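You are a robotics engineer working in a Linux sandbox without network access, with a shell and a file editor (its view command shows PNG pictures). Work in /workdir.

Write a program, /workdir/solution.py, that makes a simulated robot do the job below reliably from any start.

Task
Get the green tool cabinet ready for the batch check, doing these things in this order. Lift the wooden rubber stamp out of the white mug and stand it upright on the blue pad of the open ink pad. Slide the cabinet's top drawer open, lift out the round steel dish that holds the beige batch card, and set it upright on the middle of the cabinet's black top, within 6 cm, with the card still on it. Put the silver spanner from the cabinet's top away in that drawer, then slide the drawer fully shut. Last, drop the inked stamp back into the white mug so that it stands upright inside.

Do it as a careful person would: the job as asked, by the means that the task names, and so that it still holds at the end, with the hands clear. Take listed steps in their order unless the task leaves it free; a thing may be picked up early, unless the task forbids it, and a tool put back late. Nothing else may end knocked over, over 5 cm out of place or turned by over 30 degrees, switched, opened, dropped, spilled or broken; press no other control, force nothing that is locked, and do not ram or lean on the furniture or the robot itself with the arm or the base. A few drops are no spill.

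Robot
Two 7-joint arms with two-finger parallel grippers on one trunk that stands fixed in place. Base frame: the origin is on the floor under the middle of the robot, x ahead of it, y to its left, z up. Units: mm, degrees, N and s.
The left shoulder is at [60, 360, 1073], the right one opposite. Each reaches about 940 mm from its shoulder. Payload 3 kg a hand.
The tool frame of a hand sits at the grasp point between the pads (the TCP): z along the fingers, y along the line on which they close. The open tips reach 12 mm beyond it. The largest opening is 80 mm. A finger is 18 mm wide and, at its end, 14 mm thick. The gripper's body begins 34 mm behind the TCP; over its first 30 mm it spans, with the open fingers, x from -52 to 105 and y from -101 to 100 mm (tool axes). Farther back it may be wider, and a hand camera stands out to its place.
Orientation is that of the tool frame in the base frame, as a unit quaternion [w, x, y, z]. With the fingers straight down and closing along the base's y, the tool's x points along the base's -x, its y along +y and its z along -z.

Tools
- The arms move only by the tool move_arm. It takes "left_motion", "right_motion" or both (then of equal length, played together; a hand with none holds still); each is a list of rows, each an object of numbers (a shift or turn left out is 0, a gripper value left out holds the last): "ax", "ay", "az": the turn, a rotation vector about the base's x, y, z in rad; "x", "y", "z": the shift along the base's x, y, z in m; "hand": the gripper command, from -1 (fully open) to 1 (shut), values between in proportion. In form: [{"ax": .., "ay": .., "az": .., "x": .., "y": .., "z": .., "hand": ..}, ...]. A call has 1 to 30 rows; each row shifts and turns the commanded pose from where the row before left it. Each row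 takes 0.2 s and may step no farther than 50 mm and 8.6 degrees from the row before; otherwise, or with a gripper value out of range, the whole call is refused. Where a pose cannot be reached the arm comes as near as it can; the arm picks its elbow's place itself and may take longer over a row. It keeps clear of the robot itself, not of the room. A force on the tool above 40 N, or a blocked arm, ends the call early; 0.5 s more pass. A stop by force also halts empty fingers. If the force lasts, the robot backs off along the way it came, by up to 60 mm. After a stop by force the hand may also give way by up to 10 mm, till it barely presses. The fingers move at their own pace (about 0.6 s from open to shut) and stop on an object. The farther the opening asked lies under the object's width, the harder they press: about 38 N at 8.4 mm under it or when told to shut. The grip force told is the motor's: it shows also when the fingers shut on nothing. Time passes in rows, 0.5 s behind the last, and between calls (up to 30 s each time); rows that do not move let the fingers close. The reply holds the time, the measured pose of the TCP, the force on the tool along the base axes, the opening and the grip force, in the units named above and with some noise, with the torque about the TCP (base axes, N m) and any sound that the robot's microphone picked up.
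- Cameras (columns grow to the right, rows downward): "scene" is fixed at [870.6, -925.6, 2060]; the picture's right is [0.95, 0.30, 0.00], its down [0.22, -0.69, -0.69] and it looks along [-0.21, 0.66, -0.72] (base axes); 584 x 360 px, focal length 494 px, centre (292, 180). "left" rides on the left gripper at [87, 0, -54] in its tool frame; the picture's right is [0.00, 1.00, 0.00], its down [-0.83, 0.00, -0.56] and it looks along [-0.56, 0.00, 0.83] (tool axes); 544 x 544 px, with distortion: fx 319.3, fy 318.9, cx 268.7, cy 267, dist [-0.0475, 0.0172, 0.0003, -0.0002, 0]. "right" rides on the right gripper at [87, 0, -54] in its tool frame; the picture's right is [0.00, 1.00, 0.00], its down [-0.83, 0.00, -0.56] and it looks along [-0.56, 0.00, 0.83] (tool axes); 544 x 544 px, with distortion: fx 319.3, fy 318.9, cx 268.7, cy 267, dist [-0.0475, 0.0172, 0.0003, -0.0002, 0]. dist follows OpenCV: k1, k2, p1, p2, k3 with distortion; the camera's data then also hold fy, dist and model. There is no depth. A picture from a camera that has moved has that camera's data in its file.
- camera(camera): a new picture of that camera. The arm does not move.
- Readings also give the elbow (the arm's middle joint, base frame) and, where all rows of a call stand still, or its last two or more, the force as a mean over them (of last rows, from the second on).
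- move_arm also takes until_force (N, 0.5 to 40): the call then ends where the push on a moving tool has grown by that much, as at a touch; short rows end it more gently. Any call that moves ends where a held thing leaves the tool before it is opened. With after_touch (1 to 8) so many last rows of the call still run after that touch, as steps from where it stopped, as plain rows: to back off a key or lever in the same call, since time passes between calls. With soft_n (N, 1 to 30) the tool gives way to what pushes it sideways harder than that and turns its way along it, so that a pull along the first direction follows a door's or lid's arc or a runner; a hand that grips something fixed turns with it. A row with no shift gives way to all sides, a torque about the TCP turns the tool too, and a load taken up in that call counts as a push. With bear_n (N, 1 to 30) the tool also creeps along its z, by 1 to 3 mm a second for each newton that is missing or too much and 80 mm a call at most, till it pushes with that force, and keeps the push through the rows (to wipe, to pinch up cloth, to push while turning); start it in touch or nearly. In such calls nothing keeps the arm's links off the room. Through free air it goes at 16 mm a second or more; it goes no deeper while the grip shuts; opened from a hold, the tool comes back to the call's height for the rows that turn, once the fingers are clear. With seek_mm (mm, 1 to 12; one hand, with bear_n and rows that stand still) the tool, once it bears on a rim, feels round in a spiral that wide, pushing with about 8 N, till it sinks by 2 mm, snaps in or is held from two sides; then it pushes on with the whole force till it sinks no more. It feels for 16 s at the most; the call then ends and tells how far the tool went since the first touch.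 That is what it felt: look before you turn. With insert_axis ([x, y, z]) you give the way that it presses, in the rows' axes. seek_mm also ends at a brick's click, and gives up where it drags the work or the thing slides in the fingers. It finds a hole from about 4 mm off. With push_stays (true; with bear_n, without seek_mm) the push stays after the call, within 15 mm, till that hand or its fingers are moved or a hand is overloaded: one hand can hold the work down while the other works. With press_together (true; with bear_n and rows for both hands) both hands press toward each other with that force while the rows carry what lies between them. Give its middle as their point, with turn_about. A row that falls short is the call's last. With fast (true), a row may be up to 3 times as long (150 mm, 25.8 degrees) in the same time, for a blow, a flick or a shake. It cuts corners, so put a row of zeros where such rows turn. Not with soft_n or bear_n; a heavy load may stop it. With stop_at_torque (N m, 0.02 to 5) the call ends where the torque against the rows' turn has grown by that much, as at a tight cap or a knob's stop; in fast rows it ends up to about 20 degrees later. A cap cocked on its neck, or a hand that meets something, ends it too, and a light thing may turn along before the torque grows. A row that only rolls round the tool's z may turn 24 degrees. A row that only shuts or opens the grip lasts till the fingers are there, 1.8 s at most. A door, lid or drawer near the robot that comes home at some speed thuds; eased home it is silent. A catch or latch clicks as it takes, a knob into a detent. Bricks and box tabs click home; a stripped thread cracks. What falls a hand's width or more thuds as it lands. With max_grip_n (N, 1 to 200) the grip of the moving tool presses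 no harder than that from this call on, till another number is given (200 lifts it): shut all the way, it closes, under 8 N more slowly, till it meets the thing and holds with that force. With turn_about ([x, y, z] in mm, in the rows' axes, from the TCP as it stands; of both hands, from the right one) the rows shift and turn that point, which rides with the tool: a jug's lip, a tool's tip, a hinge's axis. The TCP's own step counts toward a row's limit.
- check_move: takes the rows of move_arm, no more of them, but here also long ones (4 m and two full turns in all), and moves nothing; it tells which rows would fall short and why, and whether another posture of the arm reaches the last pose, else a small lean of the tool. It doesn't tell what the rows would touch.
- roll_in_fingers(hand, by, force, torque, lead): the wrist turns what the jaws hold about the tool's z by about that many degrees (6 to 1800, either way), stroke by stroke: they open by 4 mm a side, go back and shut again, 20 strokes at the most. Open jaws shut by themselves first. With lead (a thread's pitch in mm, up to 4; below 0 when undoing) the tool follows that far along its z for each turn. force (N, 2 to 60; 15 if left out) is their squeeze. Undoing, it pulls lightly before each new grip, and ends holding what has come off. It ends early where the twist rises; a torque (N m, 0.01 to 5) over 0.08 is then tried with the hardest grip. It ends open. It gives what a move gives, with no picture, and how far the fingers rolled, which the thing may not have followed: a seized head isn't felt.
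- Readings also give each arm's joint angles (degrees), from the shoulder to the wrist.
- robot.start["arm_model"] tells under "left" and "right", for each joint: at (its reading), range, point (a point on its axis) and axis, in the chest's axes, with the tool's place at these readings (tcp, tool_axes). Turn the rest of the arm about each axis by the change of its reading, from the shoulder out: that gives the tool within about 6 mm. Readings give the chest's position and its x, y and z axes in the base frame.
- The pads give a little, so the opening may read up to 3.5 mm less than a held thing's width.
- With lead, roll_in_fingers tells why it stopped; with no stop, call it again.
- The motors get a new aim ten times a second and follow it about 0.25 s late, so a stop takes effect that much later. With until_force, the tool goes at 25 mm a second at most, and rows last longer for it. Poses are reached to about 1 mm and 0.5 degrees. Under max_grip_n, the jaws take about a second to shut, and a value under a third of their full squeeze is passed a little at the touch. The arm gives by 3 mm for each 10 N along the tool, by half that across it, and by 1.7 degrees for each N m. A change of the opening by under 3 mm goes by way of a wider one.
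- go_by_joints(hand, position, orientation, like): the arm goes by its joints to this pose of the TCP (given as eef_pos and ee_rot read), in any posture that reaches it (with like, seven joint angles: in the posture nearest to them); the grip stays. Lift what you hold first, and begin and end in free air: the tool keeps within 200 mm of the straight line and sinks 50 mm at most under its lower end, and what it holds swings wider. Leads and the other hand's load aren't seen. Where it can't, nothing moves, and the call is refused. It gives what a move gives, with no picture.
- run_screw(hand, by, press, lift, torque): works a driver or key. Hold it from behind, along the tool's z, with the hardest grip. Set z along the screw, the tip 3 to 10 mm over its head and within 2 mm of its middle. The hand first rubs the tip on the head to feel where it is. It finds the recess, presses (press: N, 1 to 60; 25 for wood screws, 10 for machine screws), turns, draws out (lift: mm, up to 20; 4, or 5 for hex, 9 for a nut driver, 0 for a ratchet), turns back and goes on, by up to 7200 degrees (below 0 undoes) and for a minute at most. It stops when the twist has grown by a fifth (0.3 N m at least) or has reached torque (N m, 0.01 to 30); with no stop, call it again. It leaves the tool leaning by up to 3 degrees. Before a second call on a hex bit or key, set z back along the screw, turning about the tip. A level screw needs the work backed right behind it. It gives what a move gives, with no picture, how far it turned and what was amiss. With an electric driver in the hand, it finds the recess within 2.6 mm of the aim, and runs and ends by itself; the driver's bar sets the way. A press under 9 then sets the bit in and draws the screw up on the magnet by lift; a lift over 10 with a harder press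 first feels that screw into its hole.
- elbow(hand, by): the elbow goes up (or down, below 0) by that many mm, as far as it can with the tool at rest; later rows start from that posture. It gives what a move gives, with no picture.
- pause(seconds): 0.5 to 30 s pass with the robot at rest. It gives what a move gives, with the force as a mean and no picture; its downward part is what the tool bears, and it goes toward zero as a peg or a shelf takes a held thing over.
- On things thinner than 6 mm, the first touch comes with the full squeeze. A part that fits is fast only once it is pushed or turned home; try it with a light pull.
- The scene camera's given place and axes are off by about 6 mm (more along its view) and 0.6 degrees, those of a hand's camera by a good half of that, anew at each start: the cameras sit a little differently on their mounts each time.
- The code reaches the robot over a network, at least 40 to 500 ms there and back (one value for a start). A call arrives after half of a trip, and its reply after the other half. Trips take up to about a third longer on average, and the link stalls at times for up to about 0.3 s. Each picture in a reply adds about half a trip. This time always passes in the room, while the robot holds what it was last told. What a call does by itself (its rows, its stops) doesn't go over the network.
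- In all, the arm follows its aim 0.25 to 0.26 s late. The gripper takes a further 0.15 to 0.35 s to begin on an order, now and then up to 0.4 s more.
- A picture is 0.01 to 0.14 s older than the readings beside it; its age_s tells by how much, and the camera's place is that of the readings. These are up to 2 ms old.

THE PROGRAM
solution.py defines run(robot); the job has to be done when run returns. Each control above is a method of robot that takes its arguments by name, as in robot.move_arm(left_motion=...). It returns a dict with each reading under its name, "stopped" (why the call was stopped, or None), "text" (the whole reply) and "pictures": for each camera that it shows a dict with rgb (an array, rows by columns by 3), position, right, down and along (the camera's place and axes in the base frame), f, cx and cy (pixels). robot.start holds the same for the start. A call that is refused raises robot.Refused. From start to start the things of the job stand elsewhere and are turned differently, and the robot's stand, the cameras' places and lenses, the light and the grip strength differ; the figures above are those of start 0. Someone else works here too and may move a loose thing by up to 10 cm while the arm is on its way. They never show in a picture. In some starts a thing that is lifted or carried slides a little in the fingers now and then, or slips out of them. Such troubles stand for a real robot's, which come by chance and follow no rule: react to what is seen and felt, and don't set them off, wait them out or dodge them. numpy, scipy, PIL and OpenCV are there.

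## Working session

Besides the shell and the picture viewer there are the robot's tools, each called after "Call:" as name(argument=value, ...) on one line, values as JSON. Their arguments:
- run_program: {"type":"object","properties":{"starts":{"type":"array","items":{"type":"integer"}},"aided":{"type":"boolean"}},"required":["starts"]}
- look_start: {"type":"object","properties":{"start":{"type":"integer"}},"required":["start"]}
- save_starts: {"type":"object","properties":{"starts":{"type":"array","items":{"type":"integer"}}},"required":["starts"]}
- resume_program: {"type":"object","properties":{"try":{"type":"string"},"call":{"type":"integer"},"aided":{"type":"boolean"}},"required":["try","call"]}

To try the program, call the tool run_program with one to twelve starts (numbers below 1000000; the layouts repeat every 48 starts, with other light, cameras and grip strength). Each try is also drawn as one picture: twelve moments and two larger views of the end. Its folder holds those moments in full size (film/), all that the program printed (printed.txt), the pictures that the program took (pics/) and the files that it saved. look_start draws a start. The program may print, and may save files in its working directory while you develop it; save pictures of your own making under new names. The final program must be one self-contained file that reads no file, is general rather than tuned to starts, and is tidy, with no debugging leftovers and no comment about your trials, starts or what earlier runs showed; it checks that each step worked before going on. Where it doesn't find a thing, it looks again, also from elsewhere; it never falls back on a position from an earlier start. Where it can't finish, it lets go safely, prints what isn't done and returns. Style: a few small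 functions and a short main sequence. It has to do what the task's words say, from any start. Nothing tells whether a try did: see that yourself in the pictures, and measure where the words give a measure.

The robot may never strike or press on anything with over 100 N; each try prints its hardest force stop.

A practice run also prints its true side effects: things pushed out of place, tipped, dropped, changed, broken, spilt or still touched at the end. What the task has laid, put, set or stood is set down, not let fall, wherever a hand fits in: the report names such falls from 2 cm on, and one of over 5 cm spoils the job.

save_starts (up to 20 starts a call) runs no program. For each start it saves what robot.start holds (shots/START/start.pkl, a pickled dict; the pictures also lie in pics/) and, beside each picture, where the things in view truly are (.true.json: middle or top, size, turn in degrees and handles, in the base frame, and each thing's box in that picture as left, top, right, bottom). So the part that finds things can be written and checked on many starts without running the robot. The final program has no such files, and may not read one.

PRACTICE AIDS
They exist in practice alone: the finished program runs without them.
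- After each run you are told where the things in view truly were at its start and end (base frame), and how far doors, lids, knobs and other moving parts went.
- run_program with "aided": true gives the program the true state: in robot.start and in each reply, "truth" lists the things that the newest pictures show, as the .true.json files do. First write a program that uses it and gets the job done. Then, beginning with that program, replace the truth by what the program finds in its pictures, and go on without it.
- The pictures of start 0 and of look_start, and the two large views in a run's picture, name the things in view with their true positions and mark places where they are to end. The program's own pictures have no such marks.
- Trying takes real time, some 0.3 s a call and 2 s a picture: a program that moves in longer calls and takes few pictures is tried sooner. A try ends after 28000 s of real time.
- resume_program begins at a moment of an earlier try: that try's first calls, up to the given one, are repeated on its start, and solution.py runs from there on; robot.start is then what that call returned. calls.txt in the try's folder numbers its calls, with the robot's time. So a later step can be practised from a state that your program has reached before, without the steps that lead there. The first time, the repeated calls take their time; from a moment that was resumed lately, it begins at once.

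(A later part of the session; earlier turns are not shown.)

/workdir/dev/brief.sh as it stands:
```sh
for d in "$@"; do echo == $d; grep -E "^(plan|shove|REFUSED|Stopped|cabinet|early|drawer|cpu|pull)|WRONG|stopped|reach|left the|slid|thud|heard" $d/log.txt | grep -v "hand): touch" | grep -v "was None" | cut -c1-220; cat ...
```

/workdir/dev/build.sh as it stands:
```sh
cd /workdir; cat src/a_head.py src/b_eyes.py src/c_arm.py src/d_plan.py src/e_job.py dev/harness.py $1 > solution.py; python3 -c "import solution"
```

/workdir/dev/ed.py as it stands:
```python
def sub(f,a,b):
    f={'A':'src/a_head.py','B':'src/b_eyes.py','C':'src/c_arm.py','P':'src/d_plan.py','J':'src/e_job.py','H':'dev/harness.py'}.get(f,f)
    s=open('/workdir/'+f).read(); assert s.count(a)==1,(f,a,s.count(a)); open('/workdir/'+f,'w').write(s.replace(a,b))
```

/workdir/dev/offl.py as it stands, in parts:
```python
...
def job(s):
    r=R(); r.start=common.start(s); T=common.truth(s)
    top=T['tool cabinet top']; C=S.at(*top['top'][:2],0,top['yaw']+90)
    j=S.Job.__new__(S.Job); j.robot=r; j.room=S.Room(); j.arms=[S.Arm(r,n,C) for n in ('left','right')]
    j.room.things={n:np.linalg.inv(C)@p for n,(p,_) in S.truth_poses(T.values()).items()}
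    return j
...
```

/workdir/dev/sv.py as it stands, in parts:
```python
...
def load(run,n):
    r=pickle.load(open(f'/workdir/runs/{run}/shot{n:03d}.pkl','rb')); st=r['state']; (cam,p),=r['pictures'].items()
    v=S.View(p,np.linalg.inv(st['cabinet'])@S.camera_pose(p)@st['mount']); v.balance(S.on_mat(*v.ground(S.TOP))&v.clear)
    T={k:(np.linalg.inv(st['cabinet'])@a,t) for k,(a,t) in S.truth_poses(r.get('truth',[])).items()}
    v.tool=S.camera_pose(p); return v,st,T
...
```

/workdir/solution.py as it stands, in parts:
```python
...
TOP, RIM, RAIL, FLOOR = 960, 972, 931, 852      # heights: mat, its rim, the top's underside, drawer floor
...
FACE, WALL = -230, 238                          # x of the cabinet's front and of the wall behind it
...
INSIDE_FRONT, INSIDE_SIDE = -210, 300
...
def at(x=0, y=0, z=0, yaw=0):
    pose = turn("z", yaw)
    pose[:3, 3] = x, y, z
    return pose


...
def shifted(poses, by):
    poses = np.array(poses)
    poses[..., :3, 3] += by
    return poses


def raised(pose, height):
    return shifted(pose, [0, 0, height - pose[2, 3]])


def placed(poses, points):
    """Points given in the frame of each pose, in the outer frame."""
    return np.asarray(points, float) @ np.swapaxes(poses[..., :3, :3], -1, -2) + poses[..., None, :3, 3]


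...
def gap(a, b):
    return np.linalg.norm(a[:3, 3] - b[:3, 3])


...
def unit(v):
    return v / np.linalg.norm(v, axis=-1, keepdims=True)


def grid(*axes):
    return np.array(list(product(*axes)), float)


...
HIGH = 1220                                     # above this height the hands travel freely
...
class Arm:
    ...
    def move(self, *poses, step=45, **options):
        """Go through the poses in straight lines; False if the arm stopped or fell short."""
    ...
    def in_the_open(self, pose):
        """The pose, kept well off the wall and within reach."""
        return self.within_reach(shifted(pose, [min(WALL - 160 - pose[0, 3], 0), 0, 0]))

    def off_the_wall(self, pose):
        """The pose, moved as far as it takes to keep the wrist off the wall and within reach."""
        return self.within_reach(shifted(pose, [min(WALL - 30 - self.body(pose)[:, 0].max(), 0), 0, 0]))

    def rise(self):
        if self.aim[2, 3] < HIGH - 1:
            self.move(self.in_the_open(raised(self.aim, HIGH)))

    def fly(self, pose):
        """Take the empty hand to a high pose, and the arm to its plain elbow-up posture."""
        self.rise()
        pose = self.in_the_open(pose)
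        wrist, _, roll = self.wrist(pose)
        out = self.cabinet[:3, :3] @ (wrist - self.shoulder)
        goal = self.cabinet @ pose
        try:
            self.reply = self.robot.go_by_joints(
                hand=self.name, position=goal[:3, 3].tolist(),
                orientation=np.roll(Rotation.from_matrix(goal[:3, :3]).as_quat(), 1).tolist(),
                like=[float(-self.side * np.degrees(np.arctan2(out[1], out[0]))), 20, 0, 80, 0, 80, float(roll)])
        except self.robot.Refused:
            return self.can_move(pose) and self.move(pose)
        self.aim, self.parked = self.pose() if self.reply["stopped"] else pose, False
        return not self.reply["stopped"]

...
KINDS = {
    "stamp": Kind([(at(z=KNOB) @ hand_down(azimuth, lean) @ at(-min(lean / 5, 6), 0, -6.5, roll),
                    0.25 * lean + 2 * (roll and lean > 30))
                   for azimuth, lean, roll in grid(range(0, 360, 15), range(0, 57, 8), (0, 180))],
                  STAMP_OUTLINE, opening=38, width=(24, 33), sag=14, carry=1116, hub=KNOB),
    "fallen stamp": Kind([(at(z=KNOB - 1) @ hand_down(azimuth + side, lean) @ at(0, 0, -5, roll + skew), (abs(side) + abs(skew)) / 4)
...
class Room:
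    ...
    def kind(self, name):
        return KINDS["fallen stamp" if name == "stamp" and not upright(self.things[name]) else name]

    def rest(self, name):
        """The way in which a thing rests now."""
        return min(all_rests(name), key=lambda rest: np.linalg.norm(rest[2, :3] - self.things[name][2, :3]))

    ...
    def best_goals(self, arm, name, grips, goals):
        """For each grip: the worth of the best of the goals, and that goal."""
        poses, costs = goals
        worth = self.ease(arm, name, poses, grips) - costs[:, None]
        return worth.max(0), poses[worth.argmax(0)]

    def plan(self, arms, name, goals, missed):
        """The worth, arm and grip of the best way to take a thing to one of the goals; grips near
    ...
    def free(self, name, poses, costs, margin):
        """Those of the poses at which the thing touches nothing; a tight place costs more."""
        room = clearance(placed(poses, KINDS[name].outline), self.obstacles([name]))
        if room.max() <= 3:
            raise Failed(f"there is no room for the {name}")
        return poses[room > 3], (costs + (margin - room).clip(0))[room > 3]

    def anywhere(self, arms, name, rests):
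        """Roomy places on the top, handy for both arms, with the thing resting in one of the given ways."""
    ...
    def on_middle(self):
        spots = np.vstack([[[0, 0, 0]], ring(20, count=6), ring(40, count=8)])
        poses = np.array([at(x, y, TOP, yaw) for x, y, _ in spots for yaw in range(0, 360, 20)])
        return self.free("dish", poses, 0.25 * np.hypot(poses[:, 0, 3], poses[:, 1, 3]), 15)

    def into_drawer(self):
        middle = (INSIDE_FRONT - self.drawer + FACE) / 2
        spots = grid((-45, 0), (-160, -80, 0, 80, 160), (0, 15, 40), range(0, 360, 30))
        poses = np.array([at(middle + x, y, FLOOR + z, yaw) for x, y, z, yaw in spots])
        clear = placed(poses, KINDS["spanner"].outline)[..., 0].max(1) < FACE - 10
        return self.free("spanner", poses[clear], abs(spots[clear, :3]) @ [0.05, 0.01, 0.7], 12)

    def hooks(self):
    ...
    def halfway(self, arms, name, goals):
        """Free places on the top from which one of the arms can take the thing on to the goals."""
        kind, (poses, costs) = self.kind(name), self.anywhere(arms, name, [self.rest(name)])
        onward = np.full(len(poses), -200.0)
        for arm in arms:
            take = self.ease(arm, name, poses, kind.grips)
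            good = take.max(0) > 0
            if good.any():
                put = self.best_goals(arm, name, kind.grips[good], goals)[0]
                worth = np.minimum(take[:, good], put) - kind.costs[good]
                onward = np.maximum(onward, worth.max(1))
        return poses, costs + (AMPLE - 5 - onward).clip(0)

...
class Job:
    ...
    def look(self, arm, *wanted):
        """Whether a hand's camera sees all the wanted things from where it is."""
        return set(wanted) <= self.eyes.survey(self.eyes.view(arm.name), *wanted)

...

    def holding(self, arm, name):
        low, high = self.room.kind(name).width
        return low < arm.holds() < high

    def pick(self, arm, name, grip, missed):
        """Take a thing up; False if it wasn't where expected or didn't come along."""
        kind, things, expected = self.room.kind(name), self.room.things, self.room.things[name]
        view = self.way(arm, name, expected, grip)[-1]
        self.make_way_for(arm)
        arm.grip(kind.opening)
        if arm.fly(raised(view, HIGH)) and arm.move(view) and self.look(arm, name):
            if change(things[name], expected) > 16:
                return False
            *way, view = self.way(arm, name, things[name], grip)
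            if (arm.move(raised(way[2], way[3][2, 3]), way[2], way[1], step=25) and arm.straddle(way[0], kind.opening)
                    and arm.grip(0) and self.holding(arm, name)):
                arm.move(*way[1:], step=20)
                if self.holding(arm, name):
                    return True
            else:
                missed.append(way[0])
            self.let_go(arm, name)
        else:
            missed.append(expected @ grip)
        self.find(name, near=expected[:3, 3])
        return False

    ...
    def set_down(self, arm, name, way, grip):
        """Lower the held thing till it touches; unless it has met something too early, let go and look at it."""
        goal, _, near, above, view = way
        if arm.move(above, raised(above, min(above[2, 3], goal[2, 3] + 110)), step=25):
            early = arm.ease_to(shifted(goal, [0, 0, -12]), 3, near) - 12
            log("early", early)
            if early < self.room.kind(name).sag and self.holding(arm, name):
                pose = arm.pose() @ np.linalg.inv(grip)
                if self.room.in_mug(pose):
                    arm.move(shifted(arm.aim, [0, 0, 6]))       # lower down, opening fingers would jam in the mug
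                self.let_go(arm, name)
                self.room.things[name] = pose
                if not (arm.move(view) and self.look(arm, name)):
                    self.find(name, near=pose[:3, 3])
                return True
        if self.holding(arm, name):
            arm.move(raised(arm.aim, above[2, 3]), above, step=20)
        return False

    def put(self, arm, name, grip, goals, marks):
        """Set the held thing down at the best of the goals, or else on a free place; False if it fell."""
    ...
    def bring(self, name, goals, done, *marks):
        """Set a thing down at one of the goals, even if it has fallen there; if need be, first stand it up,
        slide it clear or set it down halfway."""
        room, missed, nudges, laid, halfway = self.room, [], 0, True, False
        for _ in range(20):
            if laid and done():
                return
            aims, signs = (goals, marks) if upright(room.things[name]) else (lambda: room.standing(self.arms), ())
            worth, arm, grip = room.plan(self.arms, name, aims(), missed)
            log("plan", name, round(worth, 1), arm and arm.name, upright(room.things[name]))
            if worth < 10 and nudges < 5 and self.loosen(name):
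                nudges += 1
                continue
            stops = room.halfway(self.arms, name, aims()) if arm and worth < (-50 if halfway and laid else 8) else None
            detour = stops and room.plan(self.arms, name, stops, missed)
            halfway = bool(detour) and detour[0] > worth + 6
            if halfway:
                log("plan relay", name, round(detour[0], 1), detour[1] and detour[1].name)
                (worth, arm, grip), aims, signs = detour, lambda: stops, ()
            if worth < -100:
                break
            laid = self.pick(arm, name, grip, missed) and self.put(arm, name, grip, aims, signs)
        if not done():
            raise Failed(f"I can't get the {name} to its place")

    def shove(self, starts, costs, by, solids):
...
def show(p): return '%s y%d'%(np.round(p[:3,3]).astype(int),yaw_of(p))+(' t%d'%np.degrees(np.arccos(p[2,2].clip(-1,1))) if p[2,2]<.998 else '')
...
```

```bash
cd /workdir; sed -n '/plan spanner -41.6/,/shove 58/p' runs/021_start29/log.txt | cut -c1-200 | head -120
```

```text
plan spanner -41.6 left True
#81 168.4 L move 1  [ -30.4   80.7 1113.7] F [0 0 0] w 26.2 q [  40  -32  -61  134  -29   45 -138]
#82 169.6 L move 3  [ -33.3   80.7 1220.6] F [ 1  0 -1] w 26.2 q [  38  -35  -52  122  -25   61 -138]
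      off [-3.6 -1.5  0.6] lean 22
#83 175.8 L go_b 0  [-145.5  -14.6 1219.8] F [0 0 0] w 26.2 q [-35 -20  18 117  18  80  95]
#84 177.0 L move 3  [-145.6  -14.1 1097.9] F [0 1 1] w 26.2 q [-34 -17  20 133  20  63  91]
#85 camera left
   see spanner! 0.41 [-169  -80  960] y69 err [ 3.3  0.4 -0. ]
#86 178.8 L move 3  [-146.3  -15.8 1218.9] F [ 0  0 -1] w 26.2 q [-36 -20  19 118  18  80  94]
#87 181.4 L go_b 0  [-400.3  -81.2 1370.4] F [0 0 0] w 26.2 q [ 27 -29   2 103  -7 103  72]
#88 camera left
   see dish 0.70 [  4   0 960] y120 err [ 0.2  0.2 -0. ]
   see mug 0.66 [ -66 -170  960] y0 err [ 3.7  0.5 -0. ]
   see spanner! 0.88 [-170  -80  960] y69 err [ 2.3 -0.3 -0. ]
plan spanner -61.6 left True
plan relay spanner -41.3 left
#89 184.0 L move 1  [-400.   -81.3 1370.2] F [1 1 0] w 26.2 q [ 27 -29   2 103  -7 103  72]
#90 188.0 L go_b 0  [-165.8  -68.9 1220.5] F [0 0 0] w 26.2 q [  0 -13  -2 112   0  82 -67]
#91 189.3 L move 3  [-166.5  -69.8 1097.2] F [0 0 0] w 26.2 q [  0 -12  -2 128   0  64 -67]
#92 camera left
   see spanner! 0.95 [-172  -80  960] y69 err [-0.2  0.1 -0. ]
#93 191.9 L move 6  [-168.6  -69.6  996.7] F [0 0 0] w 26.2 q [  0  -5  -2 136   0  49 -67]
#94 194.3 L move 9 4 [-168.3  -68.1  972.6] F [1 0 0] w 26.2 q [  0  -3  -2 138   0  45 -67]
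#95 195.4 L move 1  [-168.4  -68.7  972.8] F [0 0 0] w 13.0 q [  0  -3  -2 138  -1  45 -66]
#96 197.6 L move 8  [-165.9  -69.5 1082. ] F [-1  1 -1] w 13.0 q [  0 -11  -2 129  -1  62 -66]
#97 camera left
#98 201.4 L move 12  [ -76.1  183.7 1081.9] F [ 0 -1  0] w 13.0 q [  -6  -19  -27  135  -10   62 -161]
      off [ 1.9  3.7 -1.1] lean 0
#99 camera left
#100 203.1 L move 2  [ -76.1  184.1 1081.4] F [ 1  0 -1] w 13.0 q [  -6  -19  -27  135  -10   62 -162]
      off [ 1.9  4.1 -1.6] lean 0
#101 209.0 L move 26 3 [-80.  177.1 972.9] F [1 0 0] w 13.0 q [  -4  -10  -30  144   -7   44 -164] stopped in row 24 (left hand): touch
early 0.40610240590874547
#102 210.2 L move 1  [-80.  177.1 972.9] F [ 1 -1 -1] w 24.1 q [  -4  -10  -30  144   -7   44 -164]
#103 212.0 L move 6  [ -82.5  176.7 1100.7] F [-1 -1 -1] w 24.1 q [  -5  -21  -27  134  -10   65 -160]
#104 212.7 L move 1  [ -79.3  179.  1098. ] F [0 0 1] w 24.1 q [  -5  -20  -27  134  -10   65 -161]
#105 camera left
   see spanner! 0.83 [-93 179 960] y0 err [-0.3  1.8 -0. ]
plan spanner -37.8 left True
#106 215.3 L move 1  [ -79.3  179.  1098. ] F [0 0 0] w 26.1 q [  -5  -20  -27  134  -10   65 -161]
#107 216.4 L move 3  [ -75.2  177.  1221.7] F [-1 -1  0] w 26.1 q [  -4  -21  -25  116   -9   83 -161]
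      off [ 2.8 -3.   1.7] lean 0
#108 221.2 L go_b 0  [ -22.3  180.1 1219.9] F [0 0 1] w 26.1 q [-29  -2  -7  97   2  97  10]
#109 222.6 L move 3  [ -21.6  180.  1099.6] F [0 1 0] w 26.1 q [-29  -1  -8 114   2  80   9]
#110 camera left
   see spanner! 0.39 [-91 177 960] y0 err [ 1.5 -0.9 -0. ]
#111 224.6 L move 3  [ -22.1  179.1 1219.6] F [0 0 0] w 26.1 q [-28  -2  -8  97   2  97  10]
REFUSED go_by_joints it found no way there; nothing moved
#113 226.9 L move 8  [-326.1  178.6 1370.9] F [-1 -1  0] w 26.1 q [-27 -55   3 119   0 108  20]
#114 camera left
   see dish 0.73 [  5   0 960] y120 err [ 1.3  0.2 -0. ]
   see mug 0.72 [ -67 -171  960] y0 err [ 3.4 -0.4 -0. ]
   see pad 0.56 [153 140 974] y27 err [-0.4  1.3 -0. ]
   see spanner! 0.96 [-91 177 960] y0 err [ 2.1 -0.6 -0. ]
plan spanner -57.8 left True
plan relay spanner -34.7 left
#115 230.5 L move 1  [-325.7  178.3 1370.5] F [0 1 0] w 26.1 q [-27 -55   3 119   0 108  20]
#116 232.4 L go_b 0  [ -90.2  176.4 1219.3] F [0 0 0] w 26.1 q [-34 -22   0 119   0  82  12]
#117 233.8 L move 3  [ -90.9  174.3 1097.9] F [0 0 0] w 26.1 q [-33 -20   0 136   0  64  12]
#118 camera left
   see spanner! 0.83 [-90 177 960] y0 err [ 2.5 -1.  -0. ]
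#119 236.4 L move 6  [-91.3 175.9 997.1] F [0 0 0] w 26.1 q [-33 -13  -1 145   0  48  12]
#120 238.8 L move 9 4 [-89.2 178.3 972.8] F [0 0 0] w 26.1 q [-33 -10  -1 146   0  44  12]
#121 239.9 L move 1  [-88.2 178.  973. ] F [0 0 0] w 12.9 q [-33 -10  -1 146   0  44  12]
#122 242.1 L move 8  [ -88.7  177.1 1082.4] F [ 1  0 -2] w 12.9 q [-33 -19  -1 137   0  62  12]
#123 camera left
#124 244.0 L move 2  [ -88.7  181.5 1082.1] F [0 0 0] w 12.9 q [-33 -19  -2 137   0  62  12]
#125 249.9 L move 26 3 [-90.6 179.1 973.1] F [ 0  0 -1] w 12.9 q [-32 -10  -2 146  -1  44  12] stopped in row 24 (left hand): touch
early 0.15419460718283062
#126 251.6 L move 1  [-90.6 179.1 973. ] F [1 0 0] w 23.8 q [-32 -10  -2 146  -1  44  12]
#127 253.4 L move 6  [ -93.5  179.6 1098.6] F [ 1 -1  0] w 23.8 q [-32 -21  -2 136  -1  64  12]
#128 254.2 L move 1  [ -92.2  180.5 1096.6] F [0 0 0] w 23.8 q [-32 -20  -2 136  -1  64  12]
#129 camera left
   see spanner! 0.82 [-93 179 960] y0 err [ 2.8 -1.4 -0. ]
plan spanner -57.8 left True
plan relay spanner -34.7 left
#130 257.8 L move 1  [ -92.2  180.5 1096.6] F [-1 -1 -1] w 25.8 q [-32 -20  -2 136  -1  64  12]
#131 259.0 L move 3  [ -88.8  181.3 1216.7] F [ 1  0 -1] w 25.8 q [-31 -22  -3 120  -1  82  12]
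      off [ 1.2  1.3 -3.3] lean 0
#132 259.8 L go_b 0  [ -92.4  179.6 1220.2] F [0 0 0] w 25.8 q [-35 -22   0 120   0  82  12]
#133 261.2 L move 3  [ -91.8  180.6 1095.7] F [-1  0  0] w 25.8 q [-34 -20   0 136   0  64  11]
#134 camera left
   see spanner! 0.81 [-93 179 960] y0 err [ 2.8 -1.8 -0. ]
#135 263.8 L move 6  [-93.  178.7 997. ] F [0 0 0] w 25.8 q [-34 -13   0 145   0  48  12]
#136 266.2 L move 9 4 [-92.1 178.6 973.1] F [1 1 0] w 25.8 q [-34 -11   0 147   0  44  12]
#137 267.4 L move 1  [-92.2 178.6 973.2] F [0 1 0] w 12.4 q [-34 -11   0 147   0  44  12]
#138 269.6 L move 8  [ -92.2  177.5 1084.6] F [ 0  0 -1] w 12.4 q [-33 -20  -1 138  -1  62  12]
#139 camera left
#140 271.3 L move 2  [ -89.5  178.9 1083.3] F [ 0  0 -1] w 12.4 q [-33 -19  -1 137  -1  62  12]
#141 277.1 L move 26 3 [-88.6 181.4 973.2] F [0 1 0] w 12.4 q [-32 -10  -2 146   0  44  11] stopped in row 24 (left hand): touch
early 0.3586023423904141
#142 278.3 L move 1  [-89.5 181.7 973.3] F [1 0 1] w 23.5 q [-32 -10  -2 146   0  44  11]
#143 280.1 L move 6  [ -89.5  180.9 1100. ] F [0 0 0] w 23.5 q [-32 -20  -2 136  -1  64  12]
#144 280.9 L move 1  [ -91.3  179.6 1097. ] F [-1  0 -1] w 23.5 q [-32 -20  -2 136  -1  64  12]
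#145 camera left
   see spanner! 0.82 [-90 181 960] y0 err [ 3.2 -1.2 -0. ]
plan spanner -57.8 left True
plan relay spanner -34.7 left
#146 284.5 L move 1  [ -91.3  179.4 1097.1] F [0 0 0] w 25.8 q [-32 -20  -2 136  -1  64  12]
#147 285.7 L move 3  [ -89.5  177.  1222.6] F [0 0 0] w 25.8 q [-31 -22  -2 119  -1  82  12]
      off [ 0.5 -3.   2.6] lean 0
#148 286.5 L go_b 0  [ -90.3  181.5 1219.6] F [0 0 0] w 25.8 q [-34 -22   0 120   0  82  11]
#149 287.7 L move 3  [ -89.3  181.  1097.1] F [ 0 -1  0] w 25.8 q [-34 -20  -1 136   0  64  11]
#150 camera left
   see spanner! 0.82 [-90 181 960] y0 err [ 3.5 -1.5 -0. ]
#151 290.4 L move 6  [-88.9 181.4 997.2] F [ 0  0 -1] w 25.8 q [-33 -13  -1 145   0  48  11]
#152 292.8 L move 9 4 [-90.7 179.6 972.6] F [0 0 0] w 25.8 q [-33 -10  -1 146  -1  44  13]
#153 294.0 L move 1  [-90.8 179.5 972.7] F [0 0 0] w 12.6 q [-33 -10  -1 146  -1  44  13]
#154 296.1 L move 8  [ -90.4  179.6 1081.7] F [ 1 -1 -2] w 12.6 q [-33 -19  -1 138  -1  62  13]
#155 camera left
#156 297.9 L move 2  [ -90.9  179.  1082.7] F [ 0  0 -1] w 12.6 q [-33 -19  -1 138  -1  62  12]
#157 303.7 L move 26 3 [-89.2 180.5 972.5] F [ 0 -1  1] w 12.6 q [-32 -10  -2 146  -1  44  12] stopped in row 24 (left hand): touch
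early -0.46489623941707947
#158 304.9 L move 1  [-89.7 180.6 972.6] F [0 1 0] w 24.5 q [-32 -10  -2 146   0  44  11]
#159 306.7 L move 6  [ -89.7  178.7 1099.7] F [ 0 -1  0] w 24.5 q [-32 -20  -2 136  -1  64  12]
#160 307.4 L move 1  [ -91.1  179.1 1097.3] F [ 0 -1  0] w 24.5 q [-32 -20  -2 136  -1  64  12]
#161 camera left
   see spanner! 0.83 [-89 180 960] y0 err [ 2.8 -1.  -0.5]
plan spanner -57.8 left True
plan relay spanner -34.7 left
```

```bash
cd /workdir; cp -r src src_bak3; cat > /tmp/e1.py <<'E'
import sys; sys.path.insert(0,'dev')
from ed import sub
sub('P','''    def into_drawer(self):
        middle = (INSIDE_FRONT - self.drawer + FACE) / 2
        spots = grid((-45, 0), (-160, -80, 0, 80, 160), (0, 15, 40), range(0, 360, 30))
        poses = np.array([at(middle + x, y, FLOOR + z, yaw) for x, y, z, yaw in spots])
        clear = placed(poses, KINDS["spanner"].outline)[..., 0].max(1) < FACE - 10
        return self.free("spanner", poses[clear], abs(spots[clear, :3]) @ [0.05, 0.01, 0.7], 12)
''','''    def into_drawer(self, name="spanner", heights=(0, 15, 40)):
        """Places in the open part of the drawer; where the hand doesn't fit in, a little over its floor."""
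        middle = (INSIDE_FRONT - self.drawer + FACE) / 2
        spots = grid((-45, 0), (-160, -80, 0, 80, 160), heights, range(0, 360, 30))
        poses = np.array([at(middle + x, y, FLOOR + z, yaw) for x, y, z, yaw in spots])
        clear = placed(poses, KINDS[name].outline)[..., 0].max(1) < FACE - 10
        return self.free(name, poses[clear], abs(spots[clear, :3]) @ [0.05, 0.01, 0.7], 12)
''')
sub('P','''        """Free places on the top from which one of the arms can take the thing on to the goals."""
        kind, (poses, costs) = self.kind(name), self.anywhere(arms, name, [self.rest(name)])
''','''        """Free places from which one of the arms can take the thing on to the goals."""
        kind, (poses, costs) = self.kind(name), self.anywhere(arms, name, [self.rest(name)])
        if self.things[name][2, 3] < RAIL:
            poses, costs = map(np.concatenate, zip((poses, costs), self.into_drawer(name, [0])))
''')
sub('C','''        self.rise()
        pose = self.in_the_open(pose)
        wrist, _, roll = self.wrist(pose)
''','''        self.rise()
        pose = self.in_the_open(pose)
        ends = np.array([self.aim[:3, 3], pose[:3, 3]]) - self.shoulder
        swing = unit(unit(ends).sum(0)) * np.linalg.norm(ends, axis=1).mean() + self.shoulder
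        if swing[0] > WALL - 130 and gap(self.aim, pose) > 200:     # in one swing it would come near the wall
            self.fly(shifted(pose, (ends[0] - ends[1]) / 2))
        wrist, _, roll = self.wrist(pose)
''')
sub('J','''    def holding(self, arm, name):
''','''    def look_from(self, arm, view, name):
        """Whether a thing shows from a pose of the hand, or else from a little farther off."""
        return any(arm.move(pose) and self.look(arm, name)
                   for pose in (view, arm.off_the_wall(shifted(view, [0, 0, 60]) @ at(-50))))

    def holding(self, arm, name):
''')
sub('J','''if arm.fly(raised(view, HIGH)) and arm.move(view) and self.look(arm, name):''','''if arm.fly(raised(view, HIGH)) and self.look_from(arm, view, name):''')
sub('J','''if not (arm.move(view) and self.look(arm, name)):''','''if not self.look_from(arm, view, name):''')
sub('J','''            laid = self.pick(arm, name, grip, missed) and self.put(arm, name, grip, aims, signs)
''','''            laid = self.pick(arm, name, grip, missed) and self.put(arm, name, grip, aims, signs)
            if laid:
                missed.clear()
''')
E
python3 /tmp/e1.py; sh dev/build.sh; cat > /tmp/d47.py <<'E'
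import sys; sys.path.insert(0,'/workdir/dev')
from offl import *
from solution import *
import pickle,time
j=job(47); room=j.room
st=pickle.load(open('runs/021_start47/shot046.pkl','rb'))['state']
room.things=st['things']; room.drawer=st['drawer']
for dx,dy,yaw in [(0,0,-174),(3,0,-174),(5,3,-170),(-3,-2,-178),(8,0,-174)]:
    room.things['dish']=at(-257+dx,58+dy,852,yaw); t=time.time()
    stops=room.halfway(j.arms,'dish',room.on_middle())
    w,arm,grip=room.plan(j.arms,'dish',stops,[])
    if arm is None: print('none'); continue
    tool=room.things['dish']@grip
    g=room.best_goals(arm,'dish',grip[None],stops)
    print(dx,dy,w,arm.name,tool[:3,3],tool[:3,2].round(2),tool[:3,0].round(2),g[0],S.show(g[1][0]),time.time()-t)
    room.things['dish']=g[1][0]; p=room.plan(j.arms,'dish',room.on_middle(),[]); print('   then',p[0],p[1].name)
E
python3 /tmp/d47.py
```

```text
0 0 -2.6013366699218747 right [-278.1   10.6  882.5] [ 0.6  0.  -0.8] [ 0.7 -0.5  0.5] [11.1] [-328    0  852] y-149 15.276569843292236
   then 27.720166015625 left
3 0 -40.336279296875 right [-275.1   10.6  882.5] [ 0.6  0.  -0.8] [ 0.7 -0.5  0.5] [11.1] [-328    0  852] y-149 15.220895528793335
   then 27.720166015625 left
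5 3 -1.523834228515625 right [-269.7   12.3  882.5] [ 0.6  0.1 -0.8] [ 0.8 -0.4  0.5] [11.1] [-328    0  852] y-149 15.707169532775879
   then 27.720166015625 left
-3 -2 2.5942504882812507 right [-271.7    5.5  882.5] [ 0.5  0.1 -0.8] [ 0.8 -0.3  0.5] [6.1] [-328    0  852] y-149 15.685572862625122
   then 27.720166015625 left
8 0 -40.336279296875 right [-270.1   10.6  882.5] [ 0.6  0.  -0.8] [ 0.7 -0.5  0.5] [11.1] [-328    0  852] y-149 15.601809740066528
   then 27.720166015625 left
```

Call:
run_program(starts=[47,95,143,29,77,58,78,40,88,11], aided=true)

```text
start 47: the program ran to its end; ended at 305 s after 142 calls; force stops 0; side effects: none; picture: runs/022_start47/film.png
truly, at the start (base frame, mm): rubber stamp middle [733.0, 450.0, 1003.0], turned 45.0 degrees; ink pad top [454.0, 728.0, 974.0], turned -113.0 degrees; top tool cabinet drawer middle [544.0, 544.0, 872.0], slid to 0.0 (shut 0.0, open 375.0); tool cabinet top top [614.0, 614.0, 960.0], turned -45.0 degrees; spanner middle [557.0, 456.0, 964.0], turned -2.0 degrees; enamel mug middle [743.0, 460.0, 1000.0], turned 45.0 degrees; ink pad middle [487.0, 714.0, 968.0], turned -113.0 degrees
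truly, at the end (base frame, mm): rubber stamp middle [733.0, 449.0, 1003.0], turned 44.0 degrees; ink pad top [454.0, 728.0, 974.0], turned -113.0 degrees; top tool cabinet drawer middle [544.0, 544.0, 872.0], slid to -0.0 (shut 0.0, open 375.0); steel parts dish middle [609.0, 611.0, 977.0], turned -35.0 degrees; tool cabinet top top [614.0, 614.0, 960.0], turned -45.0 degrees; enamel mug middle [743.0, 460.0, 1000.0], turned 45.0 degrees; batch card middle [609.0, 611.0, 974.0], turned -35.0 degrees; ink pad middle [487.0, 714.0, 968.0], turned -113.0 degrees; green sole unit middle [423.0, -635.0, 921.0], turned 135.0 degrees
truly, parts that move: top tool cabinet drawer slides from 0 (shut) to 375 (open) mm: 0 at the start, 0 to 215.2 on the way, -0 at the end; second tool cabinet drawer slides from 0 (shut) to 375 (open) mm: 0 at the start, 0 to 0 on the way, 0 at the end; third tool cabinet drawer slides from 0 (shut) to 375 (open) mm: 0 at the start, 0 to 0 on the way, 0 at the end; fourth tool cabinet drawer slides from 0 (shut) to 375 (open) mm: 0 at the start, 0 to 0 on the way, 0 at the end

start 95: the program ran to its end; ended at 306 s after 145 calls; force stops 0; side effects: none; picture: runs/022_start95/film.png
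truly, at the start (base frame, mm): rubber stamp middle [733.0, 450.0, 1003.0], turned 45.0 degrees; ink pad top [454.0, 727.0, 974.0], turned -113.0 degrees; top tool cabinet drawer middle [544.0, 544.0, 872.0], slid to 0.0 (shut 0.0, open 375.0); tool cabinet top top [614.0, 614.0, 960.0], turned -45.0 degrees; spanner middle [557.0, 456.0, 964.0], turned -2.0 degrees; enamel mug middle [743.0, 460.0, 1000.0], turned 45.0 degrees
truly, at the end (base frame, mm): rubber stamp middle [733.0, 452.0, 1003.0], turned 45.0 degrees; ink pad top [454.0, 727.0, 974.0], turned -113.0 degrees; top tool cabinet drawer middle [544.0, 544.0, 872.0], slid to -0.0 (shut 0.0, open 375.0); steel parts dish middle [615.0, 610.0, 977.0], turned 148.0 degrees; tool cabinet top top [614.0, 614.0, 960.0], turned -45.0 degrees; enamel mug middle [743.0, 461.0, 1000.0], turned 45.0 degrees; batch card middle [615.0, 610.0, 974.0], turned 148.0 degrees; ink pad middle [487.0, 713.0, 968.0], turned -113.0 degrees; green sole unit middle [423.0, -635.0, 921.0], turned 135.0 degrees
truly, parts that move: top tool cabinet drawer slides from 0 (shut) to 375 (open) mm: 0 at the start, 0 to 216.4 on the way, -0 at the end; second tool cabinet drawer slides from 0 (shut) to 375 (open) mm: 0 at the start, 0 to 0 on the way, 0 at the end; third tool cabinet drawer slides from 0 (shut) to 375 (open) mm: 0 at the start, 0 to 0 on the way, 0 at the end; fourth tool cabinet drawer slides from 0 (shut) to 375 (open) mm: 0 at the start, 0 to 0 on the way, 0 at the end

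start 143: the program ran to its end; ended at 306 s after 140 calls; force stops 0; side effects: none; picture: runs/022_start143/film.png
truly, at the start (base frame, mm): rubber stamp middle [733.0, 450.0, 1003.0], turned 45.0 degrees; ink pad top [454.0, 727.0, 974.0], turned -113.0 degrees; top tool cabinet drawer middle [544.0, 544.0, 872.0], slid to 0.0 (shut 0.0, open 375.0); tool cabinet top top [614.0, 614.0, 960.0], turned -45.0 degrees; spanner middle [557.0, 456.0, 964.0], turned -2.0 degrees; enamel mug middle [743.0, 460.0, 1000.0], turned 45.0 degrees
truly, at the end (base frame, mm): rubber stamp middle [730.0, 452.0, 1003.0], turned 45.0 degrees; ink pad top [454.0, 727.0, 974.0], turned -113.0 degrees; top tool cabinet drawer middle [544.0, 544.0, 872.0], slid to -0.0 (shut 0.0, open 375.0); steel parts dish middle [616.0, 607.0, 977.0], turned 148.0 degrees; tool cabinet top top [614.0, 614.0, 960.0], turned -45.0 degrees; enamel mug middle [743.0, 460.0, 1000.0], turned 45.0 degrees; batch card middle [616.0, 607.0, 974.0], turned 148.0 degrees; ink pad middle [487.0, 713.0, 968.0], turned -113.0 degrees; green sole unit middle [423.0, -635.0, 921.0], turned 135.0 degrees
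truly, parts that move: top tool cabinet drawer slides from 0 (shut) to 375 (open) mm: 0 at the start, 0 to 217.9 on the way, -0 at the end; second tool cabinet drawer slides from 0 (shut) to 375 (open) mm: 0 at the start, 0 to 0 on the way, 0 at the end; third tool cabinet drawer slides from 0 (shut) to 375 (open) mm: 0 at the start, 0 to 0 on the way, 0 at the end; fourth tool cabinet drawer slides from 0 (shut) to 375 (open) mm: 0 at the start, 0 to 0 on the way, 0 at the end

start 29: the program ran to its end; ended at 315 s after 160 calls; force stops 1, the hardest at 40 N; side effects: none; picture: runs/022_start29/film.png
truly, at the start (base frame, mm): rubber stamp middle [686.0, 375.0, 1003.0], turned 45.0 degrees; ink pad top [624.0, 750.0, 974.0], turned 74.0 degrees; top tool cabinet drawer middle [544.0, 473.0, 872.0], slid to 0.0 (shut 0.0, open 375.0); tool cabinet top top [614.0, 543.0, 960.0], turned -45.0 degrees; spanner middle [550.0, 365.0, 964.0], turned 115.0 degrees; enamel mug middle [697.0, 385.0, 1000.0], turned 45.0 degrees
truly, at the end (base frame, mm): rubber stamp middle [683.0, 378.0, 1003.0], turned 47.0 degrees; ink pad top [624.0, 750.0, 974.0], turned 74.0 degrees; top tool cabinet drawer middle [544.0, 473.0, 872.0], slid to -0.0 (shut 0.0, open 375.0); steel parts dish middle [614.0, 546.0, 977.0], turned -14.0 degrees; tool cabinet top top [614.0, 543.0, 960.0], turned -45.0 degrees; enamel mug middle [697.0, 388.0, 1000.0], turned 46.0 degrees; batch card middle [614.0, 546.0, 974.0], turned -14.0 degrees; ink pad middle [589.0, 760.0, 968.0], turned 74.0 degrees
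truly, parts that move: top tool cabinet drawer slides from 0 (shut) to 375 (open) mm: 0 at the start, 0 to 180 on the way, -0 at the end; second tool cabinet drawer slides from 0 (shut) to 375 (open) mm: 0 at the start, 0 to 0 on the way, 0 at the end; third tool cabinet drawer slides from 0 (shut) to 375 (open) mm: 0 at the start, 0 to 0 on the way, 0 at the end; fourth tool cabinet drawer slides from 0 (shut) to 375 (open) mm: 0 at the start, 0 to 0 on the way, 0 at the end

start 77: the program ran to its end; ended at 731 s after 413 calls; force stops 1, the hardest at 40 N; side effects: none; picture: runs/022_start77/film.png
truly, at the start (base frame, mm): rubber stamp middle [686.0, 375.0, 1003.0], turned 45.0 degrees; ink pad top [623.0, 750.0, 974.0], turned 74.0 degrees; top tool cabinet drawer middle [544.0, 473.0, 872.0], slid to 0.0 (shut 0.0, open 375.0); tool cabinet top top [614.0, 543.0, 960.0], turned -45.0 degrees; spanner middle [550.0, 365.0, 964.0], turned 115.0 degrees; enamel mug middle [696.0, 385.0, 1000.0], turned 45.0 degrees
truly, at the end (base frame, mm): rubber stamp middle [621.0, 749.0, 1013.0], turned -103.0 degrees; ink pad top [623.0, 750.0, 974.0], turned 74.0 degrees; top tool cabinet drawer middle [421.0, 350.0, 872.0], slid to 174.2 (shut 0.0, open 375.0); steel parts dish middle [611.0, 549.0, 977.0], turned 52.0 degrees; tool cabinet top top [614.0, 543.0, 960.0], turned -45.0 degrees; spanner middle [421.0, 605.0, 964.0], turned 46.0 degrees; enamel mug middle [696.0, 385.0, 1000.0], turned 45.0 degrees; batch card middle [611.0, 549.0, 974.0], turned 52.0 degrees; ink pad middle [589.0, 760.0, 968.0], turned 74.0 degrees
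truly, parts that move: top tool cabinet drawer slides from 0 (shut) to 375 (open) mm: 0 at the start, 0 to 179.4 on the way, 174.2 at the end; second tool cabinet drawer slides from 0 (shut) to 375 (open) mm: 0 at the start, 0 to 0 on the way, 0 at the end; third tool cabinet drawer slides from 0 (shut) to 375 (open) mm: 0 at the start, 0 to 0 on the way, 0 at the end; fourth tool cabinet drawer slides from 0 (shut) to 375 (open) mm: 0 at the start, 0 to 0 on the way, 0 at the end
Stopped: I can't get the spanner to its place. Not done: put the spanner in the drawer; shut the drawer; put the stamp back in the mug

start 58: the program ran to its end; ended at 346 s after 140 calls; force stops 0; side effects: none; picture: runs/022_start58/film.png
truly, at the start (base frame, mm): rubber stamp middle [717.0, 414.0, 1003.0], turned 45.0 degrees; ink pad top [433.0, 681.0, 974.0], turned -144.0 degrees; top tool cabinet drawer middle [579.0, 508.0, 872.0], slid to 0.0 (shut 0.0, open 375.0); tool cabinet top top [649.0, 578.0, 960.0], turned -45.0 degrees; spanner middle [529.0, 438.0, 964.0], turned 134.0 degrees; enamel mug middle [728.0, 425.0, 1000.0], turned 45.0 degrees; ink pad middle [454.0, 652.0, 968.0], turned -144.0 degrees
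truly, at the end (base frame, mm): rubber stamp middle [714.0, 414.0, 1003.0], turned 45.0 degrees; ink pad top [433.0, 682.0, 974.0], turned -144.0 degrees; top tool cabinet drawer middle [579.0, 508.0, 872.0], slid to -0.0 (shut 0.0, open 375.0); steel parts dish middle [644.0, 582.0, 977.0], turned -136.0 degrees; tool cabinet top top [649.0, 578.0, 960.0], turned -45.0 degrees; enamel mug middle [727.0, 426.0, 1000.0], turned 45.0 degrees; ink pad middle [454.0, 652.0, 968.0], turned -144.0 degrees; batch card middle [644.0, 582.0, 974.0], turned -136.0 degrees; green sole unit middle [458.0, -670.0, 921.0], turned 135.0 degrees
truly, parts that move: top tool cabinet drawer slides from 0 (shut) to 375 (open) mm: 0 at the start, 0 to 216.4 on the way, -0 at the end; second tool cabinet drawer slides from 0 (shut) to 375 (open) mm: 0 at the start, 0 to 0 on the way, 0 at the end; third tool cabinet drawer slides from 0 (shut) to 375 (open) mm: 0 at the start, 0 to 0 on the way, 0 at the end; fourth tool cabinet drawer slides from 0 (shut) to 375 (open) mm: 0 at the start, 0 to 0 on the way, 0 at the end

start 78: the program ran to its end; ended at 435 s after 210 calls; force stops 0; side effects: none; picture: runs/022_start78/film.png
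truly, at the start (base frame, mm): rubber stamp middle [692.0, 439.0, 1003.0], turned 45.0 degrees; ink pad top [588.0, 854.0, 974.0], turned -164.0 degrees; top tool cabinet drawer middle [579.0, 508.0, 872.0], slid to 0.0 (shut 0.0, open 375.0); tool cabinet top top [649.0, 578.0, 960.0], turned -45.0 degrees; spanner middle [521.0, 464.0, 964.0], turned -46.0 degrees; enamel mug middle [703.0, 450.0, 1000.0], turned 45.0 degrees
truly, at the end (base frame, mm): rubber stamp middle [692.0, 439.0, 1003.0], turned 44.0 degrees; ink pad top [588.0, 854.0, 974.0], turned -164.0 degrees; top tool cabinet drawer middle [579.0, 508.0, 872.0], slid to -0.0 (shut 0.0, open 375.0); steel parts dish middle [651.0, 580.0, 977.0], turned 68.0 degrees; tool cabinet top top [649.0, 578.0, 960.0], turned -45.0 degrees; enamel mug middle [703.0, 450.0, 1000.0], turned 45.0 degrees; batch card middle [651.0, 580.0, 974.0], turned 68.0 degrees; green sole unit middle [458.0, -670.0, 921.0], turned 135.0 degrees
truly, parts that move: top tool cabinet drawer slides from 0 (shut) to 375 (open) mm: 0 at the start, 0 to 214.8 on the way, -0 at the end; second tool cabinet drawer slides from 0 (shut) to 375 (open) mm: 0 at the start, 0 to 0 on the way, 0 at the end; third tool cabinet drawer slides from 0 (shut) to 375 (open) mm: 0 at the start, 0 to 0 on the way, 0 at the end; fourth tool cabinet drawer slides from 0 (shut) to 375 (open) mm: 0 at the start, 0 to 0 on the way, 0 at the end

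start 40: the program ran to its end; ended at 366 s after 161 calls; force stops 0; side effects: none; picture: runs/022_start40/film.png
truly, at the start (base frame, mm): rubber stamp middle [955.0, -177.0, 1003.0], turned 45.0 degrees; ink pad top [876.0, 142.0, 974.0], turned 49.0 degrees; top tool cabinet drawer middle [756.0, -92.0, 872.0], slid to 0.0 (shut 0.0, open 375.0); tool cabinet top top [826.0, -23.0, 960.0], turned -45.0 degrees; spanner middle [600.0, 16.0, 964.0], turned 21.0 degrees; enamel mug middle [965.0, -166.0, 1000.0], turned 45.0 degrees
truly, at the end (base frame, mm): rubber stamp middle [956.0, -177.0, 1003.0], turned -33.0 degrees; ink pad top [875.0, 141.0, 974.0], turned 49.0 degrees; top tool cabinet drawer middle [756.0, -92.0, 872.0], slid to -0.0 (shut 0.0, open 375.0); steel parts dish middle [824.0, -23.0, 977.0], turned 42.0 degrees; tool cabinet top top [826.0, -23.0, 960.0], turned -45.0 degrees; enamel mug middle [963.0, -166.0, 1000.0], turned 45.0 degrees
truly, parts that move: top tool cabinet drawer slides from 0 (shut) to 375 (open) mm: 0 at the start, 0 to 368.1 on the way, -0 at the end; second tool cabinet drawer slides from 0 (shut) to 375 (open) mm: 0 at the start, 0 to 0 on the way, 0 at the end; third tool cabinet drawer slides from 0 (shut) to 375 (open) mm: 0 at the start, 0 to 0 on the way, 0 at the end; fourth tool cabinet drawer slides from 0 (shut) to 375 (open) mm: 0 at the start, 0 to 0 on the way, 0 at the end

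start 88: the program ran to its end; ended at 359 s after 161 calls; force stops 0; side effects: none; picture: runs/022_start88/film.png
truly, at the start (base frame, mm): rubber stamp middle [955.0, -177.0, 1003.0], turned 45.0 degrees; ink pad top [876.0, 141.0, 974.0], turned 49.0 degrees; top tool cabinet drawer middle [756.0, -93.0, 872.0], slid to 0.0 (shut 0.0, open 375.0); tool cabinet top top [826.0, -23.0, 960.0], turned -45.0 degrees; spanner middle [600.0, 15.0, 964.0], turned 21.0 degrees; enamel mug middle [965.0, -166.0, 1000.0], turned 45.0 degrees
truly, at the end (base frame, mm): rubber stamp middle [971.0, -176.0, 1003.0], turned -34.0 degrees; ink pad top [876.0, 142.0, 974.0], turned 49.0 degrees; top tool cabinet drawer middle [756.0, -93.0, 872.0], slid to -0.0 (shut 0.0, open 375.0); steel parts dish middle [824.0, -21.0, 977.0], turned 40.0 degrees; tool cabinet top top [826.0, -23.0, 960.0], turned -45.0 degrees; enamel mug middle [978.0, -165.0, 1000.0], turned 50.0 degrees
truly, parts that move: top tool cabinet drawer slides from 0 (shut) to 375 (open) mm: 0 at the start, 0 to 366.8 on the way, -0 at the end; second tool cabinet drawer slides from 0 (shut) to 375 (open) mm: 0 at the start, 0 to 0 on the way, 0 at the end; third tool cabinet drawer slides from 0 (shut) to 375 (open) mm: 0 at the start, 0 to 0 on the way, 0 at the end; fourth tool cabinet drawer slides from 0 (shut) to 375 (open) mm: 0 at the start, 0 to 0 on the way, 0 at the end

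start 11: the program ran to its end; ended at 392 s after 180 calls; force stops 0; side effects: none; picture: runs/022_start11/film.png
truly, at the start (base frame, mm): rubber stamp middle [750.0, -190.0, 1003.0], turned 0.0 degrees; ink pad top [977.0, 207.0, 974.0], turned 168.0 degrees; top tool cabinet drawer middle [719.0, -50.0, 872.0], slid to 0.0 (shut 0.0, open 375.0); tool cabinet top top [818.0, -50.0, 960.0], turned -90.0 degrees; spanner middle [709.0, 108.0, 964.0], turned -84.0 degrees; enamel mug middle [765.0, -190.0, 1000.0], turned 0.0 degrees
truly, at the end (base frame, mm): rubber stamp middle [750.0, -190.0, 1003.0], turned 0.0 degrees; ink pad top [977.0, 207.0, 974.0], turned 168.0 degrees; top tool cabinet drawer middle [719.0, -50.0, 872.0], slid to -0.0 (shut 0.0, open 375.0); steel parts dish middle [816.0, -50.0, 977.0], turned -139.0 degrees; tool cabinet top top [818.0, -50.0, 960.0], turned -90.0 degrees; enamel mug middle [765.0, -190.0, 1000.0], turned 0.0 degrees
truly, parts that move: top tool cabinet drawer slides from 0 (shut) to 375 (open) mm: 0 at the start, 0 to 364.4 on the way, -0 at the end; second tool cabinet drawer slides from 0 (shut) to 375 (open) mm: 0 at the start, 0 to 0 on the way, 0 at the end; third tool cabinet drawer slides from 0 (shut) to 375 (open) mm: 0 at the start, 0 to 0 on the way, 0 at the end; fourth tool cabinet drawer slides from 0 (shut) to 375 (open) mm: 0 at the start, 0 to 0 on the way, 0 at the end
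```

```bash
cd /workdir; sh dev/brief.sh runs/022_start77 | cut -c1-170 | head -40; sed -n '/plan spanner/,$p' runs/022_start77/log.txt | sed -n '8,30p' | cut -c1-200;  grep -B4 -A2 "passed its limit" runs/022_start29/log.txt | cut -c1-150
```

```text
== runs/022_start77
cabinet [612.8 543.8] 45.48 rough [614.7 543.5]
plan stamp 30.8 left True
#15 28.4 L move 10  [  78.2   42.3 1134.8] F [0 0 1] w 30.0 q [-13  15 -13  90   3  76   1] heard: thud
   see stamp! 0.69 [ 36 125 995] y-64 t108 err [-21.   -4.8  19.4] WRONG true [ 57 130 976] y41 t90 tilt 89
plan stamp 6.8 left False
plan relay stamp 24.0 left
   see spanner 0.69 [-169  -86  960] y69 err [ 2.6 -5.6 -0. ] WRONG true [-172  -81  960] y69 tilt 1
plan stamp 17.7 left False
   held stamp! 0.79 [  54  130 1105] y-153 t81 err [ -0.3   1.8 -10.3] WRONG true [  55  128 1115] y39 t90 tilt 89
#35 65.7 L move 16  [ -88.6  117.3 1119.8] F [0 0 0] w 0.0 q [-51 -20  38 136 -41  68 -68] stopped in row 16 (left hand): the held thing left the tool; the commanded pose
plan stamp 24.7 left False
   see spanner 0.53 [-170  -86  960] y70 err [ 1.9 -5.6 -0. ] WRONG true [-172  -81  960] y69 tilt 1
early -1.4690419155758523
   see spanner 0.71 [-170  -87  960] y69 err [ 1.8 -6.  -0. ] WRONG true [-172  -81  960] y69 tilt 1
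plan stamp 30.8 left True
early 0.0825867362979551
pull left -200 0
drawer 168.2153230088797
plan dish -inf None True
shove 5.759857177734375 right [-248.8  -65.1  885. ] [ 0.5  0.  -0.9] [-60   0   0]
plan dish -44.5 left True
shove 20.255447387695312 right [-288.8  -64.8  888. ] [ 0.  0. -1.] [-60   0   0]
plan dish 12.1 left True
early 7.365871324516942
plan spanner -41.5 left True
plan spanner -61.5 left True
plan relay spanner -40.8 left
early -0.05710305384416081
plan spanner -37.7 left True
   see mug 0.68 [ -65 -172  960] y0 err [ 5.1 -1.2 -0. ] WRONG true [ -70 -171  960] y0 tilt 0
plan spanner -57.7 left True
plan relay spanner -34.5 left
REFUSED go_by_joints it found no way there; nothing moved
   see mug 0.68 [ -65 -172  960] y0 err [ 5.4 -1.  -0. ] WRONG true [ -70 -171  960] y0 tilt 0
plan spanner -37.7 left True
REFUSED go_by_joints it found no way there; nothing moved
   see mug 0.56 [ -64 -172  960] y2 err [ 6.7 -1.5 -0. ] WRONG true [ -70 -171  960] y0 tilt 0
plan spanner -57.7 left True
plan relay spanner -34.5 left
#135 283.9 L move 7  [-154.1  -37.8  997.8] F [-1  0 -1] w 26.6 q [-31  -9  23 141  21  46  92]
#136 286.4 L move 9 4 [-154.3  -36.9  974.7] F [-1 -1  0] w 26.6 q [-31  -6  23 142  20  42  92]
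#137 287.6 L move 1  [-154.2  -36.9  974.7] F [0 0 0] w 16.9 q [-31  -6  23 142  20  42  92]
#138 288.9 L move 1  [-154.2  -36.9  974.7] F [0 1 1] w 24.2 q [-31  -6  23 142  20  42  92]
#139 290.8 L move 6  [-154.4  -38.3 1101.1] F [0 0 0] w 24.2 q [-34 -17  23 132  20  63  94]
#140 292.1 L move 3  [-155.   -39.1 1221.2] F [ 1  0 -1] w 24.2 q [-34 -19  20 116  18  80  97]
#141 294.7 L go_b 0  [-400.3  -81.1 1369.7] F [0 0 1] w 24.2 q [ 27 -29   2 103  -7 103  73]
#142 camera left
   see dish 0.68 [  1   8 960] y7 err [-1.   2.7 -0. ]
   see mug 0.62 [ -66 -169  960] y0 err [ 4.6  1.1 -0. ]
   see spanner! 0.85 [-171  -80  960] y70 err [ 0.9  0.9 -0. ]
plan spanner -61.5 left True
plan relay spanner -40.8 left
#143 298.5 L move 1  [-400.1  -81.1 1369.7] F [-1 -1  0] w 25.9 q [ 27 -29   2 103  -7 103  73]
#144 302.7 L go_b 0  [-166.4  -68.4 1220. ] F [ 1  0 -1] w 25.9 q [  1 -14  -3 112   0  82 -66]
#145 303.9 L move 3  [-166.2  -69.7 1097.7] F [ 0 -1  0] w 25.9 q [  1 -12  -3 128  -1  64 -66]
#146 camera left
   see spanner! 0.93 [-170  -83  960] y69 err [ 1.1 -2.2 -0. ]
#147 306.8 L move 6  [-165.1  -71.2  996.5] F [-1  0  0] w 25.9 q [  1  -5  -3 136   0  49 -66]
#148 309.3 L move 9 4 [-166.1  -72.   973.1] F [0 0 0] w 25.9 q [  1  -2  -3 137   0  45 -66]
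#149 310.5 L move 1  [-166.   -71.9  973. ] F [ 0 -1  0] w 13.2 q [  1  -2  -3 137   0  45 -66]
#150 312.8 L move 8  [-166.6  -70.9 1082.5] F [ 0  0 -1] w 13.2 q [  1 -11  -3 129   0  62 -66]
#151 camera left
#116 229.9 L move 10  [-323.6 -126.6 1085.5] F [-1  0 -2] w 13.7 q [-10 -29  27 146  17  49 -10]
#117 camera left
#118 231.7 L move 4  [-323.8 -124.8 1017.5] F [ 0  0 -1] w 13.7 q [-10 -23  29 152  17  37  -9]
      off [-1.1  4.1  0.9] lean 12
#119 237.9 L move 26 3 [-323.  -131.6  899. ] F [ 0  0 -1] w 13.7 q [-16  -3  35 156   5  14   0] stopped in row 26 (left hand): the force on the tool
early -6.8397258185121075
#120 239.1 L move 1  [-322.7 -131.5  899. ] F [0 0 0] w 24.0 q [-16  -3  35 156   5  14   0]
```

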